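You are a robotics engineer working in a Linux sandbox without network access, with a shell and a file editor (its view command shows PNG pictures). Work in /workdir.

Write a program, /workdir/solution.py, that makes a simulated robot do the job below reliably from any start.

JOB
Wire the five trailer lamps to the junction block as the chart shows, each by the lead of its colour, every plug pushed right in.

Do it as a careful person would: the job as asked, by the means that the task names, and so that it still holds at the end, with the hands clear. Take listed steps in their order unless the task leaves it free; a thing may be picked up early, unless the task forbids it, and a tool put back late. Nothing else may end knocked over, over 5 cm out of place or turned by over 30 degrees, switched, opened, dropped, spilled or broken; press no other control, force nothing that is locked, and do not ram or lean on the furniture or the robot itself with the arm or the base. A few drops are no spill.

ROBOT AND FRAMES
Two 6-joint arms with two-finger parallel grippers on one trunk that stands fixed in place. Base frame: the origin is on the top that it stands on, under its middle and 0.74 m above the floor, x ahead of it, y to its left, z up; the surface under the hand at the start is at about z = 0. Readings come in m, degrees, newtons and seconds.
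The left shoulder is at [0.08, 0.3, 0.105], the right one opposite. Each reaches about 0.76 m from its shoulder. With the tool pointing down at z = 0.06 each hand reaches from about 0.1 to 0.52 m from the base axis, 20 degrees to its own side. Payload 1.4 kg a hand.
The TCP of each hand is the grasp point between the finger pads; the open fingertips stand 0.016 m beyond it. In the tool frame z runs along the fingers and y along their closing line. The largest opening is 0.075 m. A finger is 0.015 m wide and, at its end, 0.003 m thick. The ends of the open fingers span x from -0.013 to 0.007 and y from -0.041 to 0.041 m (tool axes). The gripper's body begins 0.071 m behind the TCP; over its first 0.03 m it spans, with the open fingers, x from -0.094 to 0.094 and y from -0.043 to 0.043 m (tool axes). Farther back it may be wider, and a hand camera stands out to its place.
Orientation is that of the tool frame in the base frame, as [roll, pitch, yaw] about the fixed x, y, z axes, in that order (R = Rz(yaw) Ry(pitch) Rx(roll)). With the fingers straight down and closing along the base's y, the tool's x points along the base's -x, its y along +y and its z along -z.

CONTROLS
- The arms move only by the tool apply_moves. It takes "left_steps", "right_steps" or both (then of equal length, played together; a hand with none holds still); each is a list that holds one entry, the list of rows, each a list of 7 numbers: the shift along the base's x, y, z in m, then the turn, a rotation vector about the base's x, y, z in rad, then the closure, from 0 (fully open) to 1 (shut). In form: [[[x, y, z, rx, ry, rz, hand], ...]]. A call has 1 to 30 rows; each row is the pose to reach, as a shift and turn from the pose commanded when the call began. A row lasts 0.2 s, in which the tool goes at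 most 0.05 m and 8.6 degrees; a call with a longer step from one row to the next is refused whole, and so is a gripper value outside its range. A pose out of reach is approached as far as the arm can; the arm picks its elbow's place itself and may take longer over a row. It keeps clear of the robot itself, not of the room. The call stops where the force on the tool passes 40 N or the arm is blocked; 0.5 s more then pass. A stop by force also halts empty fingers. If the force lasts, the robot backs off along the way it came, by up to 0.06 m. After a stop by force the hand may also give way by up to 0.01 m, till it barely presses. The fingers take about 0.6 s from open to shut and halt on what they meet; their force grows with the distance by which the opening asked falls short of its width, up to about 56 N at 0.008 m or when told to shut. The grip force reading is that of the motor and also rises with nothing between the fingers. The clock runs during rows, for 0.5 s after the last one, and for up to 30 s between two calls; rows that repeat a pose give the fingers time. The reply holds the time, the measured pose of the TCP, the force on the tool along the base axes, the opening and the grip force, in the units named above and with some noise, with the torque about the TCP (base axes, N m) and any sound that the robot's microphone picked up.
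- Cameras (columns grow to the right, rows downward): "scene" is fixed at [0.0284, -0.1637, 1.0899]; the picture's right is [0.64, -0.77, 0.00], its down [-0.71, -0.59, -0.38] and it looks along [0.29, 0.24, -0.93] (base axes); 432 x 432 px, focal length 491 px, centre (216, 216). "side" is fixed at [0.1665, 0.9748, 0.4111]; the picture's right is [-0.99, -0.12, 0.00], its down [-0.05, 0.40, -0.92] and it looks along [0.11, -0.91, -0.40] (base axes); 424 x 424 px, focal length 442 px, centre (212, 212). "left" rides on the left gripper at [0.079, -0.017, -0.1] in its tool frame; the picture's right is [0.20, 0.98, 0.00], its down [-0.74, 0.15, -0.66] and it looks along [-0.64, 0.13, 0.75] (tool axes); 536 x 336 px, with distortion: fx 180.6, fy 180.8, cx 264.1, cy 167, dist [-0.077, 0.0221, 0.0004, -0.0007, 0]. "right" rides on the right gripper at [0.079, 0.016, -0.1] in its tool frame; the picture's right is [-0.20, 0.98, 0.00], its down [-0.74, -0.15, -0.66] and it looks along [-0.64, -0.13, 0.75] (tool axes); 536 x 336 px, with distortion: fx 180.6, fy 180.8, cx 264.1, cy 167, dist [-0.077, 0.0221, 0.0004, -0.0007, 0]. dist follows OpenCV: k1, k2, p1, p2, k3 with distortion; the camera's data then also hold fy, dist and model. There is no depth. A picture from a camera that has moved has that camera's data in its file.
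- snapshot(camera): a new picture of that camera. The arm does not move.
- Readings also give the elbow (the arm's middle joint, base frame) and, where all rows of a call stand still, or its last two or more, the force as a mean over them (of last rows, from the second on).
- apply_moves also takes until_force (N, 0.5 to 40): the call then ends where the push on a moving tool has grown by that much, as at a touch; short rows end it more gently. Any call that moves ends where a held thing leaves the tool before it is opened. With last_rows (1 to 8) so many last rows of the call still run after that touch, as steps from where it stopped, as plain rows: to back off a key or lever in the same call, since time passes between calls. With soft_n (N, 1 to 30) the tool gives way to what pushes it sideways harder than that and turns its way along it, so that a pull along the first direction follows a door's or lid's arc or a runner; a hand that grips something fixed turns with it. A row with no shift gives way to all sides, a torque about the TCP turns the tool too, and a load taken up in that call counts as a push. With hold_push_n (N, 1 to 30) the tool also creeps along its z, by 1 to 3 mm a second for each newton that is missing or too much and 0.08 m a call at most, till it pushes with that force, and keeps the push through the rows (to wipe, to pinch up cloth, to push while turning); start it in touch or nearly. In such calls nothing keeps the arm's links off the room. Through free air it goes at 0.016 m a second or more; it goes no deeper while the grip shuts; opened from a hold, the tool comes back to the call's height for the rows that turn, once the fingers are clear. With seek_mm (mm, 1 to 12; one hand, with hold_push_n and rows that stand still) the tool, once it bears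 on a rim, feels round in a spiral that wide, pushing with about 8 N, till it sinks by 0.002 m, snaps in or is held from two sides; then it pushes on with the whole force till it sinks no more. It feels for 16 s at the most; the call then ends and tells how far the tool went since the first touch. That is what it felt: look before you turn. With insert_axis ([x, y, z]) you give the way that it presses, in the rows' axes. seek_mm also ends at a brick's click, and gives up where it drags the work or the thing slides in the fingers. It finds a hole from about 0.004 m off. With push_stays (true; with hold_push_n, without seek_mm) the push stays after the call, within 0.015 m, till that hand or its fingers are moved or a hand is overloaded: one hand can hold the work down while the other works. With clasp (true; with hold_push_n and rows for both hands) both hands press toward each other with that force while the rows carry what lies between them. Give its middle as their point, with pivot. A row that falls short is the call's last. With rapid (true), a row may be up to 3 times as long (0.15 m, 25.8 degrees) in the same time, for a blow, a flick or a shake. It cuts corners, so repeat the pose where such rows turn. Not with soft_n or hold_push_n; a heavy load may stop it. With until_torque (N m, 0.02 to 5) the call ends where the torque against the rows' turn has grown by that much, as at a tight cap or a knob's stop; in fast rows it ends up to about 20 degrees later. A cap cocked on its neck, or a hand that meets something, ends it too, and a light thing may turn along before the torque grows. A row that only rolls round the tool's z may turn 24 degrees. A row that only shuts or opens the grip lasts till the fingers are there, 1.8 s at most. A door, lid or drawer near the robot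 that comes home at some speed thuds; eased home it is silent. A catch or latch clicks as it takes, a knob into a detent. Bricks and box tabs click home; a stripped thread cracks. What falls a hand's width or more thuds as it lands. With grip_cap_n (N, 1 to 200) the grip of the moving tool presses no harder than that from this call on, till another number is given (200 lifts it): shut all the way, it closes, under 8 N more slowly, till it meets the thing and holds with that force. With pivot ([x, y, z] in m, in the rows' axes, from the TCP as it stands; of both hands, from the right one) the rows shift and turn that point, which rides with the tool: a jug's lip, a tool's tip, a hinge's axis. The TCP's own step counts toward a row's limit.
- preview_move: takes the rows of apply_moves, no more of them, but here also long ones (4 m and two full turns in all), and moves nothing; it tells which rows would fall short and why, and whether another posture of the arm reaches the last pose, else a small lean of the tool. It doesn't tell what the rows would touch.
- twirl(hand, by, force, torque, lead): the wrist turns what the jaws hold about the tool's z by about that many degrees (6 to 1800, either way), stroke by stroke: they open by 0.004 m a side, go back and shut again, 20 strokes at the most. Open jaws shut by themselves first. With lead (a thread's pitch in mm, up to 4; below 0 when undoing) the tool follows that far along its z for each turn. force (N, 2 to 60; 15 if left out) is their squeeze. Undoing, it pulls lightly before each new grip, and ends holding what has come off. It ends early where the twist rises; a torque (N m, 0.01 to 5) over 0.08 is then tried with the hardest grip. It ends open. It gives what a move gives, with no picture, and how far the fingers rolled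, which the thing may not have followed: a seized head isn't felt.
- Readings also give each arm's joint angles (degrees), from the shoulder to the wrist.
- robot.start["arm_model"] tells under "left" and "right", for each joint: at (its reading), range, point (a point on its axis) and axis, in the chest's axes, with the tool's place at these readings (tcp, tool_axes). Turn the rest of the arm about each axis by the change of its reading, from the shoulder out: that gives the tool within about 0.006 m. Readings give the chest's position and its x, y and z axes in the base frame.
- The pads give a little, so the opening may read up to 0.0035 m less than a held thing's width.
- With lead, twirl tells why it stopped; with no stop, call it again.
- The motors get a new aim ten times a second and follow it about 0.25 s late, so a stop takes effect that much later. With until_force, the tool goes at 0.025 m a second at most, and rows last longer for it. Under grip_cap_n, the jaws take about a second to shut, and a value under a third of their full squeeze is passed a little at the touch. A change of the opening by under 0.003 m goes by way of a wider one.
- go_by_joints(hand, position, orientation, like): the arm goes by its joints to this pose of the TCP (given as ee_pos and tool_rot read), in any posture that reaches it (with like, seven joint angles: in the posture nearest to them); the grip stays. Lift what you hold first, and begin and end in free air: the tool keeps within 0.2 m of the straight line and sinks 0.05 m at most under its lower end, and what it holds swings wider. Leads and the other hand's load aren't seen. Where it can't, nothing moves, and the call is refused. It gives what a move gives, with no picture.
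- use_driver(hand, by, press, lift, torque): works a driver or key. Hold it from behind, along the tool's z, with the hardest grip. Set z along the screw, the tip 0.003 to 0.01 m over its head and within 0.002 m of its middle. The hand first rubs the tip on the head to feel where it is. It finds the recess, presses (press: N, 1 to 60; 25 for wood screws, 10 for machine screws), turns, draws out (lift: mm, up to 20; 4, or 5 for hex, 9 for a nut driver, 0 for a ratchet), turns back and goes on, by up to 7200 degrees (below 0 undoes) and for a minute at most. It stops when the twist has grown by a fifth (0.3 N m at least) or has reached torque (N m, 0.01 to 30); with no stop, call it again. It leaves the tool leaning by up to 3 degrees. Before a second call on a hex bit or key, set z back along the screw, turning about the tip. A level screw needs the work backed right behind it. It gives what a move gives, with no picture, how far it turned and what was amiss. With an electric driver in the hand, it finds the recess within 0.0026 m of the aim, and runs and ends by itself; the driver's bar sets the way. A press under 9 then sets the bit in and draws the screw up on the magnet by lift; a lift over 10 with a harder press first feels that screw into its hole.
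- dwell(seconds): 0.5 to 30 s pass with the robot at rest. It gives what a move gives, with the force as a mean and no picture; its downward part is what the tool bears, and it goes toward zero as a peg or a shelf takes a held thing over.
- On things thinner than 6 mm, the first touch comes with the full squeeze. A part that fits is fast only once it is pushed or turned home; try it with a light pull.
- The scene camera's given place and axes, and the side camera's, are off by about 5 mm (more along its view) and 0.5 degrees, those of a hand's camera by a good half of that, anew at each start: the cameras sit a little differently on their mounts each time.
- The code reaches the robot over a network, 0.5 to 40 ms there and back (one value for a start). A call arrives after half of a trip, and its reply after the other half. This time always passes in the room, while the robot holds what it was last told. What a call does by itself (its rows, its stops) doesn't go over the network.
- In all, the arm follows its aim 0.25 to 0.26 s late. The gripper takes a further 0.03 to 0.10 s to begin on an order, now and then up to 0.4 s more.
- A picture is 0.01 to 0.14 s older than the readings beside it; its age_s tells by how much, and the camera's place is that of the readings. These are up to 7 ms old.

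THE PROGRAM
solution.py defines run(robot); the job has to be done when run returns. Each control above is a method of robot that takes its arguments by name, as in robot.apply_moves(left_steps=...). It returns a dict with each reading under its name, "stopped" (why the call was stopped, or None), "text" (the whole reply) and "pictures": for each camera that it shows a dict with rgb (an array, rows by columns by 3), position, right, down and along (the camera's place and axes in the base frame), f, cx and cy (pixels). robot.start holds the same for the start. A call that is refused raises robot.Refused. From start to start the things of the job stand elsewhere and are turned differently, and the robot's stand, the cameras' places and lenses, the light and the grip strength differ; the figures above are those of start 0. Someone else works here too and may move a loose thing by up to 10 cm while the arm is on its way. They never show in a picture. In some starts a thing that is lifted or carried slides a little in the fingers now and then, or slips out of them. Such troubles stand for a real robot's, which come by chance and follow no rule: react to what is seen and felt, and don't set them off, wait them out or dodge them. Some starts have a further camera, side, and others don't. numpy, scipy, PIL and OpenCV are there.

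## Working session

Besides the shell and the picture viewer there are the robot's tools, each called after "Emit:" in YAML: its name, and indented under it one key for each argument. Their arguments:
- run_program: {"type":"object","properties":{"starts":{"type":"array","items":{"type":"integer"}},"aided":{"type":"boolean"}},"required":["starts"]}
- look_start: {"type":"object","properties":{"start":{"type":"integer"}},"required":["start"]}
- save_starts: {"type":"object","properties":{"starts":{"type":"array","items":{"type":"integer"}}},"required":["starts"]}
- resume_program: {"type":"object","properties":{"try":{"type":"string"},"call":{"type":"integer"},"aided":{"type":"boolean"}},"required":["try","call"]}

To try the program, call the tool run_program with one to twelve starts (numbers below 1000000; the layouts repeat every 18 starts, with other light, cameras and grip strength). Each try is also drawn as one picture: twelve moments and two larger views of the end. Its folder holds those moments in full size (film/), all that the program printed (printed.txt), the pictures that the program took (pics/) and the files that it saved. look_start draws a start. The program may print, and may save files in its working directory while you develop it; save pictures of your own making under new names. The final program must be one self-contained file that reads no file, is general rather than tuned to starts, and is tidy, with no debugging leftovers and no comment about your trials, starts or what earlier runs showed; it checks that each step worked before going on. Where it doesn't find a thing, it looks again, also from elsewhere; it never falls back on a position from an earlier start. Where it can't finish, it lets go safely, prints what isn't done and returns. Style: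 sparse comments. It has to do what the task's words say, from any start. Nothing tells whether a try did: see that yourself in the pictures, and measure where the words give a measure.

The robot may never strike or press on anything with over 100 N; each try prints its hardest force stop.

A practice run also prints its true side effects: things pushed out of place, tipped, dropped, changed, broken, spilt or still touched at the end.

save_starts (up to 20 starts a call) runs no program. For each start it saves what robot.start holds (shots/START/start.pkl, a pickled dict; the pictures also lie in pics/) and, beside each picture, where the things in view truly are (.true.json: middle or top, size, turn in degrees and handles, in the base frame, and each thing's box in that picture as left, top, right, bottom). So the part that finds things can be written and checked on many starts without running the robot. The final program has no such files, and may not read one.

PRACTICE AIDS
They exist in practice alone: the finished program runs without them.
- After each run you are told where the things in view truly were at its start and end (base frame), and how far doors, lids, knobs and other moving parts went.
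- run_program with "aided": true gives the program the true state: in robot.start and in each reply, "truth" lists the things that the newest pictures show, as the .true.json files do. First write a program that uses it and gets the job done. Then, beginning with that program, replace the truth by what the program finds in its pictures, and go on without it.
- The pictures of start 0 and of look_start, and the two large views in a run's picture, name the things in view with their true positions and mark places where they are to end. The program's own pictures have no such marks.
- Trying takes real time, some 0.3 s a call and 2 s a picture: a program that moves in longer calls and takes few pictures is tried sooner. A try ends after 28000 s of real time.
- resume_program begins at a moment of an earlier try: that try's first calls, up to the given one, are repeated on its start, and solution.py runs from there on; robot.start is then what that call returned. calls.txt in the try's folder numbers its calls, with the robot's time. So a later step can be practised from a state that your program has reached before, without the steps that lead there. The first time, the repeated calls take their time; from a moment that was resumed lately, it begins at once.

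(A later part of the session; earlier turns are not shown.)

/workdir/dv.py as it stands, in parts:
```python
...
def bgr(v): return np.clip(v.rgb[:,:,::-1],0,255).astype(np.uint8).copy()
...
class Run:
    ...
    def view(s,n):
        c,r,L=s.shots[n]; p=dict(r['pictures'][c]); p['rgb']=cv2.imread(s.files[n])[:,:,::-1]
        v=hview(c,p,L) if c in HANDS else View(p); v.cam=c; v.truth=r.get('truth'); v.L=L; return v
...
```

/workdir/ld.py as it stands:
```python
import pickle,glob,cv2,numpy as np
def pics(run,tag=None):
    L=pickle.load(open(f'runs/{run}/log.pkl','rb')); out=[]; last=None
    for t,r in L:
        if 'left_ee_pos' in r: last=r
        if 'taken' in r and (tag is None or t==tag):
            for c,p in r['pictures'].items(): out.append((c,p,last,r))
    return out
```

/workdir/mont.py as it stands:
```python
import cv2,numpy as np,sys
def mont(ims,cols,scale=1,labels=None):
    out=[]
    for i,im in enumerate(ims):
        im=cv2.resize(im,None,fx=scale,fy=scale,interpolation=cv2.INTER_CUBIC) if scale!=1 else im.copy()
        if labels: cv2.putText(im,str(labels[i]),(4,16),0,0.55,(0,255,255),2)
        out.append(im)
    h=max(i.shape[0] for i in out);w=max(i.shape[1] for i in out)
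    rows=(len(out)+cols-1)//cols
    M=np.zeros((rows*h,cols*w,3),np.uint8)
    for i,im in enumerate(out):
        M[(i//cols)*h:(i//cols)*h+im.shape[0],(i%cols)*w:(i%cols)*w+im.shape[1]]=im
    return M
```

```bash
cd /workdir; cat > t30.py <<'E'
from dv import *
import sys
# truth of all plugs of a colour over time, when changed
r=Run(sys.argv[1]); col=sys.argv[2]; a,b=int(sys.argv[3]),int(sys.argv[4]); last=set()
for n in sorted(r.shots):
    if a<=n<=b:
        T={tuple(np.round(np.array(t['centre'])*1e3).astype(int).tolist()) for t in r.calls[n][2].get('truth') or [] if t['name']==col+' plug'}
        if T and not all(any(np.abs(np.subtract(t,u)).max()<2 for u in last) for t in T): print(n,sorted(T),end='; ')
        last=T|(last if len(T)<2 else set())
print()
E
python3 t30.py 007_start16 brown 80 510; python3 t30.py 007_start13 white 220 520; show(){ awk -v a=$2 -v b=$3 '{n=substr($1,2)+0} n>=a&&n<=b' runs/007_start$1/dbg.txt | grep  ' mv ' | awk '$4>8' | cut -c1-130; echo; }; show 16 419 470; show 13 442 497; show 6 406 430
```

```text
86 [(335, -275, 7), (366, 185, 34)]; 148 [(321, -275, 7), (366, 185, 34)]; 442 [(196, 28, 10), (366, 185, 34)]; 465 [(199, 11, 52), (366, 185, 34)]; 467 [(328, -1, 46), (366, 185, 34)]; 469 [(353, -1, 36), (366, 185, 34)]; 479 [(351, -1, 37), (366, 185, 34)]; 481 [(353, 0, 41), (366, 185, 34)]; 483 [(351, 0, 38), (366, 185, 34)]; 491 [(361, 0, 40), (366, 185, 34)]; 503 [(364, 0, 35), (366, 185, 34)]; 
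221 [(260, -148, 7), (408, 140, 35)]; 227 [(260, -148, 7), (415, 140, 34)]; 382 [(268, -149, 7), (415, 140, 34)]; 392 [(270, -149, 7), (415, 140, 34)]; 419 [(273, -150, 7), (415, 140, 34)]; 466 [(234, 346, 7), (247, -54, 8)]; 489 [(220, 355, 45), (247, -54, 8)]; 492 [(262, -48, 8), (367, -50, 47)]; 494 [(262, -48, 8), (391, -83, 34)]; 503 [(264, -47, 8), (416, -85, 34)]; 
[420]  mv r 17 [120.4 128.6 -58.5] [ -1.7 -1.5 -98.8] -> t547.2 [ 319.5 -270.5 92.1] F [ 0.9 -0.2 0.8] w30.0 
[433]  mv r 18 [-42.1 163.4 69.6] [ 2.4 2.2 105.7] -> t561.4 [283.3 -96.2 123.6] F [2. 1.8 0.2] w12.2 
[434]  mv r 17 [-83.9 136.6 -79.3] [ 2.5 -2. 91.8] -> t565.3 [199.1 39.6 44.9] F [-2.1 -5.5 -0.6] w12.2 
[441]  mv r 19 [ -2. -431.1 80.4] [ -2.1 1.4 -99.6] -> t576.1 [ 199.1 -401.1 150.4] F [ 2.9 -1.1 2.5] w30.2 
[446]  mv r 19 [ 5.7 417.9 -57.9] [ 28.2 -23.1 98.4] -> t586.7 [204.4 16.8 93.6] F [0.8 0. 2.1] w30.2 
[466]  mv r 20 [114.8 -0.2 -4.3] [ -1.2 -0.4 -97.4] -> t605.3 [319.4 1.7 57.4] F [-2. -3.7 -1. ] w13.0 

[443]  mv l 11 [ 100.5 -259.9 -58.5] [ -0.2 -2. -13.8] -> t634.5 [299.5 139.4 91.1] F [0.7 0.7 1.1] w30.1 
[456]  mv l 17 [-97.1 206.8 -15. ] [ -0.9 0.4 -36.7] -> t648.6 [188.7 363.2 44.9] F [ 0.3 -0.1 1.8] w1.9 pop
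[465]  mv l 12 [46.9 -8. 91.5] [ 0.3 2.3 51. ] -> t661.9 [201.6 399.1 149.5] F [-0.2 -0.7 -0.3] w30.0 
[470]  mv l 11 [ 28.9 -46.6 -57.9] [-12.3 -30.4 -43. ] -> t669.9 [229. 350.8 90.3] F [0.4 1.6 1.1] w30.0 
[490]  mv l 30 [ 147.9 -414.7 0.7] [-1.1 2.2 44. ] -> t691.4 [364.7 -53.7 60.2] F [ 0.1 -0.2 2.5] w12.3 

[407]  mv r 19 [ 15.9 464.2 -61.7] [ 0.4 0.4 103.6] -> t546.5 [223. 62.5 90.3] F [-1.3 -3.5 -1.8] w30.1 
[419]  mv r 17 [ 44.5 -235.1 89.5] [ -1.2 2.1 -104.5] -> t559.6 [ 267.4 -156.2 151. ] F [ 4. 1.7 -1.8] w12.3 
[420]  mv r 14 [ -46.6 -103.2 -106.9] [ -1.1 -1.4 -69.6] -> t563.0 [ 219.3 -260.2 45.2] F [1.5 1. 1.4] w12.3 
[429]  mv r 16 [ -18.1 -149.5 91.5] [ 1.8 1.3 80. ] -> t575.9 [ 200.2 -400.4 149.5] F [-1.3 2.1 -0.3] w30.1 
```

View /workdir/runs/007_start16/film.png

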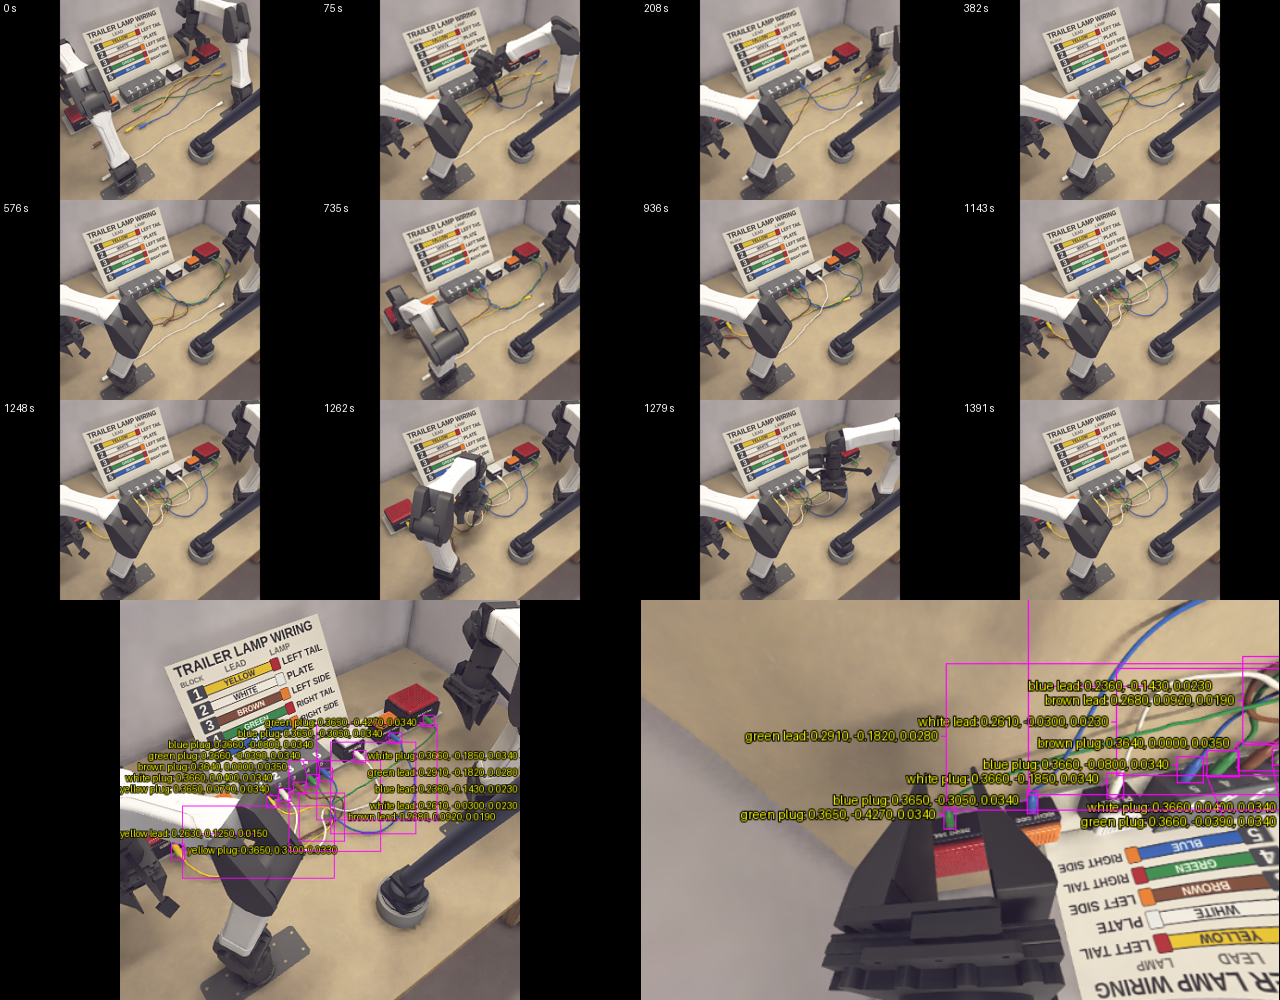

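```bash
cd /workdir; grep -h -o -E " w[0-9.]+ .*" runs/007_start*/dbg.txt | sed -E 's/ w[0-9.]+ +//' | sed -E 's/stopped in row.*/stop/' | sort | uniq -c; grep -H pop runs/007_start*/dbg.txt | cut -c10-160; show(){ awk -v a=$2 -v b=$3 '{n=substr($1,2)+0} n>=a&&n<=b' runs/007_start$1/dbg.txt | grep -E 'GRASP|on lead|plugs' | cut -c1-250; echo; }; show 13 424 456; python3 t30.py 007_start16 brown 500 900
```

```text
   2864 
      3 pop
     48 snap
     66 stop
start13/dbg.txt:[456]  mv l 17 [-97.1 206.8 -15. ] [ -0.9 0.4 -36.7] -> t648.6 [188.7 363.2 44.9] F [ 0.3 -0.1 1.8] w1.9 pop
start16/dbg.txt:[538]  mv l 17 [-77. 123.9 81.2] [ 1.5 1.3 105.7] -> t696.9 [209.1 393.6 140.9] F [-3.3 -1.2 -3.5] w30.4 pop
start8/dbg.txt:[929]  mv l 10 [-18.9 80.9 -9.4] [ 2.2 12.7 47.1] -> t1217.6 [181.3 478.3 140.2] F [1.8 2. 1. ] w49.9 pop
[424] plugs ye(299,267|105|0.48) wh(261,-158|-64|0.72)
[424] GRASP white right behind 0.017 [ 260.1 -156.7 6.5] -64.456 flip 180 lean 5 roll 0 -> (array([320. , -80. , 6.5]), -80.0) entry 0 cost 1.435
[433] plugs ye(298,267|104|0.44) wh(296,152|148|0.32)
[433] GRASP yellow right behind 0.017 [298.7 265.6 6.5] 104.344 flip 0 lean 35 roll -17 -> 1 entry 20 cost 1.233
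[442] plugs ye(410,413|11|0.46) wh(387,121|-7|0.35)
[442] GRASP white left behind 0.105 [300.1 140.2 2.3] -13.786 flip 0 lean 5 roll 0 -> (array([160. , 400. , 2.3]), -50.813657401139245) entry 0 cost 4.552
[444] on lead [303. 151.9 2.3] -13.786 1.000
[446] on lead [303.2 152.8 2.3] -13.786 1.000

503 [(364, 0, 35), (366, 185, 34)]; 540 [(332, 343, 7), (364, 0, 35)]; 559 [(330, 335, 7), (364, 0, 35)]; 764 [(329, 327, 7), (364, 0, 35)]; 789 [(326, 323, 7), (364, 0, 35)]; 
```

```bash
cd /workdir; show(){ awk -v a=$2 -v b=$3 '{n=substr($1,2)+0} n>=a&&n<=b' runs/007_start$1/dbg.txt | grep -v sight | cut -c1-150; echo; }; show 16 527 538; show 8 905 930 | tail -22; python3 - <<'E'
from dv import *
r=Run('007_start16'); q=Run('007_start8')
a=[n for n in r.shots if 512<n<543]; b=[n for n in q.shots if 915<n<934]
print([(n,r.shots[n][0]) for n in a],[(n,q.shots[n][0]) for n in b])
E
```

```text
[527]  mv l 3 [ 0. 0. -1.] [0. 0. 0.] -> t680.3 [254.4 161.9 11.6] F [-4.1 -2.7 34.5] w12.4 
[528]  mv l 5 [ -1.7 -17.7 41.9] [-0. -0. 0.] -> t681.9 [260.8 143. 44.9] F [ 1. 0.6 -2.5] w12.3 
[528] travel left 11
[529]  mv l 12 [ 17.9 121.3 -4.3] [ -0.1 0.5 -12.3] -> t684.8 [276.8 258.7 40.3] F [ 0. -0.8 2.2] w12.3 
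[530]  mv l 2 [ 3. 0.9 -8.8] [ 0.2 -0.7 0.1] -> t685.8 [279.5 260.2 30.5] F [0.1 0.4 1.6] w12.3 
[531]  mv l 2 [ 0.3 -0.6 -5. ] [0. 0. 0.] -> t686.8 [280.2 259.7 26.4] F [0.6 1.3 0.6] w12.3 
[532]  mv l 2 [ 0. 0. -5.] [0. 0. 0.] -> t687.7 [280.4 259. 21.4] F [0.1 0.1 1.5] w12.3 
[533]  mv l 2 [ 0. 0. -5.] [0. 0. 0.] -> t688.6 [281.1 259.2 16.8] F [-0.7 -0.5 1.2] w12.3 
[534]  mv l 2 [ 0. 0. -5.] [0. 0. 0.] -> t689.5 [281.2 259.3 15.1] F [-3.5 -2.2 14. ] w12.3 
[534] touch -6.000 [ 1.4 -0.3 -1.4]
[535]  mv l 1 [0. 0. 4.1] [0. 0. 0.] -> t690.3 [281. 258.9 15.6] F [ 1.3 -0.1 1.2] w12.3 
[536]  mv l 2 [0. 0. 0.] [0. 0. 0.] -> t691.4 [282.6 259. 16. ] F [0. 0.3 0.5] w23.0 
[537]  mv l 5 [ 5.2 9.1 45. ] [-0. 0. 0.] -> t692.9 [287. 267. 59.5] F [ 0.4 -2. -2.3] w23.1 
[537] travel left 20
[538]  mv l 17 [-77. 123.9 81.2] [ 1.5 1.3 105.7] -> t696.9 [209.1 393.6 140.9] F [-3.3 -1.2 -3.5] w30.4 pop

[914]  mv l 9 [ 73.5 -5.5 -20. ] [ 0. 0. -14.1] -> t1190.4 [ 156.2 -107.5 46.2] F [ 0.5 -0.7 0.7] w3.0 
[915]  mv l 7 [ 3.8 47.1 -14.7] [ 0.1 -0.1 -0.2] -> t1192.3 [160.7 -61.2 29.2] F [ 0.6 -5.1 0. ] w3.0 
[916]  mv l 2 [-0.7 0.8 -3.7] [0. 0. 0.] -> t1193.2 [160. -59. 25.9] F [ 1. -3.7 0.2] w3.0 
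[917]  mv l 2 [ 0. 0. -5.] [0. 0. 0.] -> t1194.1 [159.5 -58.4 20.4] F [ 1.1 -6.2 0.6] w3.0 
[918]  mv l 2 [ 0. 0. -5.] [0. 0. 0.] -> t1195.0 [159.2 -58.6 19.2] F [ 1.7 -6.3 8.9] w3.0 
[918] touch -1.000 [-0.8 1.8 2.7]
[919]  mv l 1 [0. 0. 3.2] [0. 0. 0.] -> t1195.8 [159.3 -58.5 19.7] F [-0.2 -1.6 3.7] w3.0 
[920]  mv l 2 [0. 0. 0.] [0. 0. 0.] -> t1196.9 [158.4 -58.2 19.8] F [ 0.8 -2.2 3.3] w16.2 
[921]  mv l 5 [ 0.9 10.5 45. ] [ 0. -0. 0.] -> t1198.4 [158.7 -48.4 63.7] F [ 0.2 0. -1.5] w16.2 
[921] travel left 19
[922]  mv l 20 [ 39.8 447. 85.6] [ 1.5 1.5 94.9] -> t1203.0 [207.6 372.3 149.4] F [ 5.4 -9.2 -1.5] w30.8 
[922] travel left 3
[923]  mv l 4 [0. 0. 0.] [0. 0. 0.] -> t1204.3 [207.6 372.3 149.4] F [ 4.4 -9.3 -1.5] w30.8 
[923] travel left 3
[924]  mv l 4 [0. 0. 0.] [0. 0. 0.] -> t1205.6 [207.5 372.3 149.4] F [ 4.5 -8.7 -3. ] w30.7 
[924] RESYNC [-7.5 27.7 0.6]
[928] plugs wh(74,-146|-62|1.00) gr(231,184|142|0.91) bl(265,-314|163|0.88)
[928] options gr>right tail(relay):6.2 bl>right side(relay):6.7 wh>plate(relay):6.9
[928] SCAN
[928] travel left 9
[929]  mv l 10 [-18.9 80.9 -9.4] [ 2.2 12.7 47.1] -> t1217.6 [181.3 478.3 140.2] F [1.8 2. 1. ] w49.9 pop

[(514, 'scene'), (515, 'side'), (516, 'left'), (517, 'right'), (519, 'left'), (521, 'left'), (526, 'left'), (540, 'scene'), (541, 'side'), (542, 'left')] [(925, 'scene'), (926, 'side'), (927, 'left'), (928, 'right'), (930, 'scene'), (931, 'side'), (932, 'left')]
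```

```bash
cd /workdir; python3 - <<'E'
from dv import *
r=Run('007_start16'); q=Run('007_start8')
def fit(im,h=440): return cv2.resize(im,None,fx=h/im.shape[0],fy=h/im.shape[0],interpolation=cv2.INTER_CUBIC)
a=np.hstack([fit(bgr(r.view(514))[120:400,20:300]),fit(bgr(r.view(541))),fit(bgr(r.view(526))[::-1,::-1])])
b=np.hstack([fit(bgr(q.view(925))[120:400,20:300]),fit(bgr(q.view(926))),fit(bgr(q.view(927))[::-1,::-1])])
cv2.imwrite('v/a.png',np.vstack([a,b]))
E
```

```text
(no output)
```

View /workdir/v/a.png

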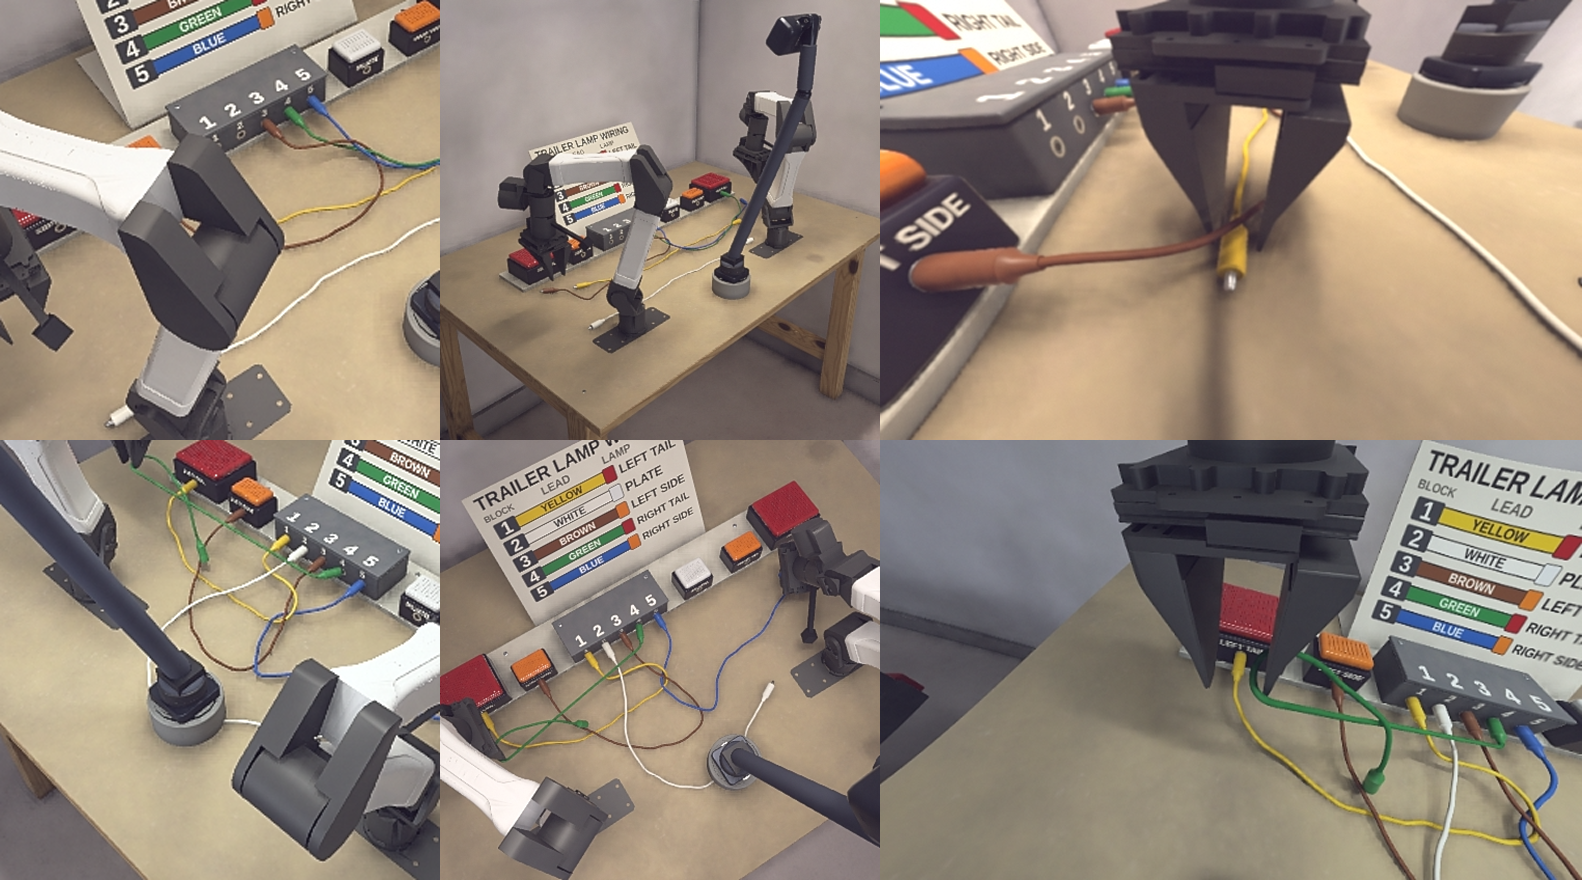

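```bash
cd /workdir; ls; wc -l src/*.py; cat src/a_base.py src/b_view.py
```

```text
ba.py
ba2.py
col1.py
devwrap.py
dv.py
geo.py
ld.py
lib0.py
mk.py
mont.py
pics
ring1.py
runs
sh.py
shots
solution.py
src
src_v1
src_v2
start0
t1.py
t10.py
t11.py
t12.py
t13.py
t14.py
t15.py
t16.py
t17.py
t18.py
t19.py
t2.py
t20.py
t21.py
t22.py
t23.py
t24.py
t25.py
t26.py
t27.py
t28.py
t29.py
t3.py
t30.py
t4.py
t5.py
t6.py
t7.py
t8.py
t9.py
v
x1.py
x2.py
  114 src/a_base.py
  164 src/b_view.py
  174 src/c_board.py
  274 src/d_plug.py
  214 src/e_arm.py
  100 src/f_cell.py
  184 src/g_plan.py
   48 src/h_chart.py
  193 src/j_watch.py
  267 src/k_job.py
 1732 total
import itertools

import cv2
import numpy as np
from scipy import ndimage, sparse
from scipy.optimize import linear_sum_assignment
from scipy.sparse.csgraph import dijkstra
from scipy.spatial.transform import Rotation

HANDS = ("left", "right")
COLOURS = ("yellow", "white", "brown", "green", "blue")
X, Y, Z = np.eye(3)
DOWN = np.diag([-1.0, 1.0, -1.0])

# Plug, measured along its axis from the barrel's front face.
PIN, BARREL, BOOT = 0.0085, 0.0286, 0.0395
RADIUS = 0.0065
LEAD_RADIUS, LEAD_LENGTH = 0.0023, 0.55

# Sockets along the board, from the middle of the junction block; all lie in one upright plane.
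SOCKETS = {
    "left tail": 0.3126, "left side": 0.1855,
    "1": 0.08, "2": 0.04, "3": 0.0, "4": -0.04, "5": -0.08,
    "plate": -0.1853, "right side": -0.3055, "right tail": -0.4320,
}
SOCKET_Z = 0.035
# Housings: socket at the middle, width, depth, height, colour of the lens.
HOUSINGS = (
    ("left tail", 0.120, 0.100, 0.072, "red"), ("left side", 0.076, 0.050, 0.072, "orange"),
    ("3", 0.222, 0.085, 0.060, None), ("plate", 0.072, 0.055, 0.072, None),
    ("right side", 0.076, 0.050, 0.072, "orange"), ("right tail", 0.120, 0.100, 0.072, "red"),
)

# A finger in the tool frame: z, x of its flared edge, thickness. Its straight edge is at x = 0.007.
FINGER = np.array([(0.016, -0.0035, 0.0015), (0.010, -0.0102, 0.0028), (0.001, -0.0174, 0.0043),
                   (-0.013, -0.0263, 0.0067), (-0.030, -0.0376, 0.0137), (-0.047, -0.094, 0.024),
                   (-0.062, -0.094, 0.030)])
PALM = np.array(list(itertools.product((-0.085, 0.012), (-0.05, 0.05), (-0.062, -0.1))))
# Where the axis of a held plug crosses the pads, and how far behind the barrel's front that is.
PAD = np.array([0.0015, 0.0, 0.012])
HOLD = 0.017
# The fingers lean this far toward the pin, so that they clear the housings when the plug is home.
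LEAN = 35


def unit(v):
    v = np.asarray(v, float)
    return v / (np.linalg.norm(v, axis=-1, keepdims=True) + 1e-12)


def turn(vec):
    return Rotation.from_rotvec(vec).as_matrix()


def turn_of(mat):
    return Rotation.from_matrix(mat).as_rotvec()


def about(axis, degrees):
    return turn(axis * np.radians(degrees))


def heading(v):
    return float(np.degrees(np.arctan2(v[1], v[0])))


def toward(degrees):
    return np.array([np.cos(np.radians(degrees)), np.sin(np.radians(degrees)), 0.0])


def wrap(degrees):
    return (degrees + 180) % 360 - 180


def ramp(v, low, high):
    return np.clip((v - low) / (high - low), 0, 1)


def attitude(yaw, lean, roll=0.0):
    """Tool axes: the camera looks toward yaw, the fingers lean that way and roll about it."""
    return about(Z, yaw) @ about(X, roll) @ about(Y, -lean) @ DOWN


def angles(R):
    """Yaw, lean and roll of these tool axes."""
    yaw, roll, lean = Rotation.from_matrix(R @ DOWN).as_euler("ZXY", degrees=True)
    return np.array([yaw, -lean, roll])


def tip_depth(R, opening):
    """How far the lowest corner of the fingertips lies under the TCP."""
    return -min((R @ [x, side * (opening / 2 + 0.0007), 0.016])[2] for x in (-0.0035, 0.007) for side in (-1, 1))


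def apart(a, b):
    """Distance across the table."""
    return np.linalg.norm((np.asarray(a) - b)[..., :2], axis=-1)


def grid(origin, across, down, columns, rows):
    return (np.asarray(origin, float) + np.arange(columns)[None, :, None] * np.asarray(across)
            + np.arange(rows)[:, None, None] * np.asarray(down))


def solve(residual, x, steps, rounds=6, soft=2.0):
    """Gauss-Newton; residual(x) gives the measured terms (robustly weighted) and the prior terms."""
    x = np.array(x, float)
    for _ in range(rounds):
        data, prior = residual(x)
        r = np.r_[data, prior]
        jac = np.stack([(np.concatenate(residual(x + d)) - r) / d.sum() for d in np.diag(steps)], 1)
        w = np.r_[1 / (1 + (data / soft) ** 2), np.ones(len(prior))]
        x -= np.linalg.solve(jac.T @ (jac * w[:, None]), jac.T @ (w * r))
    return x


# How each lead changes the red, green and blue of the table under it.
TINT = {"yellow": (0.43, 0.29, -0.86), "white": (0.33, 0.51, 0.8), "brown": (-0.42, -0.64, -0.64),
        "green": (-0.79, -0.27, -0.54), "blue": (-0.8, -0.51, 0.26)}
# Weights on red, green and blue that are high on a plug of that colour and low beside it.
SIGNAL = {"yellow": (0.2, 1.8, -2.0), "green": (-2.5, 2.5, 0.0), "blue": (-1.2, 0.0, 1.2),
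          "brown": (5.5, -4.0, -1.5), "white": (0.3, 0.4, 0.7)}
HUE = 2.5


class View:
    """A picture with its camera."""

    def __init__(self, picture):
        self.rgb = np.asarray(picture["rgb"], np.float32)
        self.p = np.array(picture["position"], float)
        u, _, vt = np.linalg.svd(np.array([picture[k] for k in ("right", "down", "along")], float).T)
        self.R = u @ vt
        self.K = np.array([[picture["f"], 0, picture["cx"] - 0.5],
                           [0, picture.get("fy", picture["f"]), picture["cy"] - 0.5], [0, 0, 1.0]])
        self.dist = np.array(picture.get("dist", np.zeros(5)), float)
        self.own = np.zeros(self.rgb.shape[:2], np.float32)
        self.tone = self.rgb / self.table_colour()
        self.grey = self.tone.mean(2).astype(np.float32)
        self._masks, self._signals = None, {}

    def project(self, points, p=None, R=None):
        q = (np.asarray(points, float) - (self.p if p is None else p)) @ (self.R if R is None else R)
        depth = np.maximum(q[..., 2], 1e-4)
        x, y = q[..., 0] / depth, q[..., 1] / depth
        r = np.minimum(x * x + y * y, 6)
        k1, k2, p1, p2, k3 = self.dist
        f = 1 + r * (k1 + r * (k2 + r * k3))
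        u = x * f + 2 * p1 * x * y + p2 * (r + 2 * x * x)
        v = y * f + p1 * (r + 2 * y * y) + 2 * p2 * x * y
        return np.stack([self.K[0, 0] * u + self.K[0, 2], self.K[1, 1] * v + self.K[1, 2]], -1)

    def rays(self, uv):
        flat = cv2.undistortPointsIter(np.asarray(uv, float).reshape(-1, 1, 2), self.K, self.dist,
                                       None, None, (3, 30, 1e-8))[:, 0]
        return unit(np.c_[flat, np.ones(len(flat))] @ self.R.T)

    def inside(self, uv, margin=1):
        rows, columns = self.own.shape
        return ((uv[..., 0] >= margin) & (uv[..., 0] < columns - margin)
                & (uv[..., 1] >= margin) & (uv[..., 1] < rows - margin))

    def visible(self, uv):
        return self.inside(uv) & (self.sample(self.own, uv) < 0.3)

    def resolves(self, points):
        """Whether these points of the table are near enough, and seen steeply enough, to make out a plug."""
        distance = np.linalg.norm(points - self.p, axis=-1)
        return (distance < 0.0034 * self.K[0, 0]) & (self.p[2] - points[..., 2] > 0.22 * distance)

    @staticmethod
    def sample(image, uv, mode=cv2.INTER_LINEAR):
        uv = np.clip(uv, -10, 2000).astype(np.float32)
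        if uv.ndim == 2:
            return cv2.remap(image, uv[None, :, 0], uv[None, :, 1], mode)[0]
        return cv2.remap(image, uv[..., 0], uv[..., 1], mode)

    def table_colour(self):
        uv = self.project(grid([0.0, -0.55, 0], 0.005 * X, 0.005 * Y, 90, 220))
        pixels = self.sample(self.rgb, uv)[self.inside(uv)] + 1
        for some in (pixels, self.rgb[::3, ::3].reshape(-1, 3) + 1):
            red, blue = np.log(some[:, 0] / some[:, 1]), np.log(some[:, 2] / some[:, 1])
            tan = (red > 0.02) & (red < 0.3) & (blue < -0.08) & (blue > -0.45) & (some[:, 1] > 90)
            if tan.sum() > 100:
                return np.median(some[tan], 0)
        return np.median(some, 0)

    def mask(self, colour):
        """How much each pixel looks like that colour, from 0 to 1."""
        if self._masks is None:
            tone = cv2.GaussianBlur(self.tone, (0, 0), 0.6)
            light = np.maximum(tone[..., 1], 0.2)
            red = tone[..., 0] - tone[..., 1]
            blue = tone[..., 2] - tone[..., 1] - 0.1 * ramp(light, 1.0, 0.3)
            r, b = red / light, blue / light
            self._masks = {
                "yellow": ramp(b, -0.14, -0.34) * ramp(r, 0.3, 0.2) * ramp(r, -0.16, -0.06),
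                "green": ramp(r, -0.1, -0.3) * ramp(b, 0.08, -0.02),
                "blue": ramp(b, 0.26, 0.5) * ramp(r, -0.04, -0.14),
                "brown": ramp(r, 0.11, 0.23) * ramp(r, 0.65, 0.5) * ramp(b, -0.42, -0.3) * ramp(b, 0.16, 0.06),
                "white": (ramp(blue, 0.04, 0.11) * ramp(b, 0.36, 0.27) * ramp(light, 0.55, 0.85)
                          * ramp(np.abs(r + 0.05), 0.2, 0.14)),
                "red": ramp(r, 0.9, 1.3) * ramp(b, -0.1, 0.05) * ramp(red, 0.25, 0.4),
                "orange": ramp(r, 0.3, 0.45) * ramp(b, -0.2, -0.35) * ramp(red, 0.25, 0.35),
            }
            self._masks["white"] *= 1 - ramp(ndimage.maximum_filter(b, 5), 0.36, 0.46) * ramp(light, 1.2, 1.0)
        return self._masks[colour].astype(np.float32)

    def leads(self):
        """Like the masks, but also for leads so thin that they only tint the table."""
        smooth = cv2.GaussianBlur(self.tone, (0, 0), 1.1)
        ground = cv2.medianBlur(np.clip(smooth * 128, 0, 255).astype(np.uint8), 17) / 128
        tint = (smooth - ground) / np.maximum(ground, 0.3)
        tint -= 0.6 * tint.mean(2, keepdims=True)
        strong = ramp(np.linalg.norm(tint, axis=2), 0.025, 0.08) * ramp(np.abs(ground - 1).max(2), 0.6, 0.45)
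        ways = unit(tint)
        thin = {colour: strong * ramp(ways @ unit(np.subtract(way, 0.6 * np.mean(way))), 0.9, 0.96) for colour, way in TINT.items()}
        return {colour: np.maximum(shown, (colour != "white") * self.mask(colour)).astype(np.float32) for colour, shown in thin.items()}

    def signals(self, colour):
        """Pictures that are high on a plug of that colour and low beside it; white needs its hue as well."""
        if colour not in self._signals:
            signals = [self.tone @ np.array(SIGNAL[colour])]
            if colour == "white":
                tone = cv2.GaussianBlur(self.tone, (0, 0), 0.5)
                signals.append(HUE * (tone[..., 2] - tone[..., :2].mean(2)) / (tone.mean(2) + 0.05))
            self._signals[colour] = [signal.astype(np.float32) for signal in signals]
        return self._signals[colour]

    def clutter(self, but):
        return np.max([self.mask(colour) for colour in COLOURS if colour != but], 0)

    def hide(self, points):
        uv = np.round(self.project(points) * 8).astype(np.int32)
        cv2.fillConvexPoly(self.own, cv2.convexHull(uv), 1.0, cv2.LINE_8, 3)

    def hide_ball(self, centre, radius):
        across = unit(np.cross(centre - self.p, self.R[:, 1]))
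        rim = centre + radius * np.array([turn(unit(centre - self.p) * a) @ across for a in np.arange(12) * np.pi / 6])
        if (unit(rim - self.p) @ self.R[:, 2]).min() > 0.15:
            self.hide(rim)

    def hide_gripper(self, tcp, tool, width):
        for side in (-1, 1):
            rings = [[(x, side * (width / 2 + y), z) for x, y in ((flare, 0), (0.007, 0), (0.007, thick), (flare, thick / 2))]
                     for z, flare, thick in FINGER]
            for a, b in zip(rings, rings[1:]):
                self.hide(tcp + np.array(a + b) @ tool.T)
        self.hide(tcp + PALM @ tool.T)
        self.own = cv2.dilate(self.own, np.ones((3, 3), np.uint8))

    def drops(self, signals, uv, normal, reach):
        """How steeply the signals fall at steps along each normal: the steps, their pixels and the falls."""
        steps = np.arange(-reach - 2, reach + 2.01, 0.5)
        line = uv[:, None] + steps[None, :, None] * normal[:, None]
        sideways = normal[:, None, ::-1] * [0.6, -0.6]
        profiles = [sum(self.sample(signal, line + k * sideways, cv2.INTER_CUBIC) for k in (-1, 0, 1)) / 3 for signal in signals]
        return steps, line, np.maximum(-2 * ndimage.gaussian_filter1d(profiles, 1.3, axis=2, order=1, mode="nearest"), 0).sum(0)

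    def align(self, signals, uv, normal, reach):
        """The shift that lays this whole outline on falls of the signals."""
        steps, _, drop = self.drops(signals, uv, normal, reach)
        shifts = np.array([shift for shift in itertools.product(steps, steps) if np.hypot(*shift) <= reach])
        at = np.round((shifts @ normal.T - steps[0]) / 0.5).astype(int)
        merit = np.sqrt(np.minimum(drop, 0.2) + 0.01)[np.arange(len(uv)), at].mean(1)
        return shifts[np.argmax(merit * (1 - 0.1 * np.sum(shifts ** 2, 1) / reach ** 2))]

    def edges(self, signals, uv, normal, reach, weight=None):
        """Where the signals fall most along each normal: the pixels, the falls and the weights just inside."""
        steps, line, drop = self.drops(signals, uv, normal, reach)
        inner = np.ones_like(drop) if weight is None else self.sample(weight, line - 1.5 * normal[:, None])
        merit = drop * (0.25 + inner) * np.exp(-0.5 * (steps / reach) ** 2)
        n, k = np.arange(len(uv)), 3 + np.argmax(merit[:, 3:-3], 1)
        for _ in range(2):
            k = k + np.argmax(drop[n[:, None], k[:, None] + [-1, 0, 1]], 1) - 1
        a, b, c = drop[n, k - 1], drop[n, k], drop[n, k + 1]
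        offset = steps[k] + 0.5 * np.clip(0.5 * (c - a) / np.maximum(2 * b - a - c, 1e-6), -1, 1)
        return uv + offset[:, None] * normal, b * self.inside(uv, 3), inner[n, k]
```

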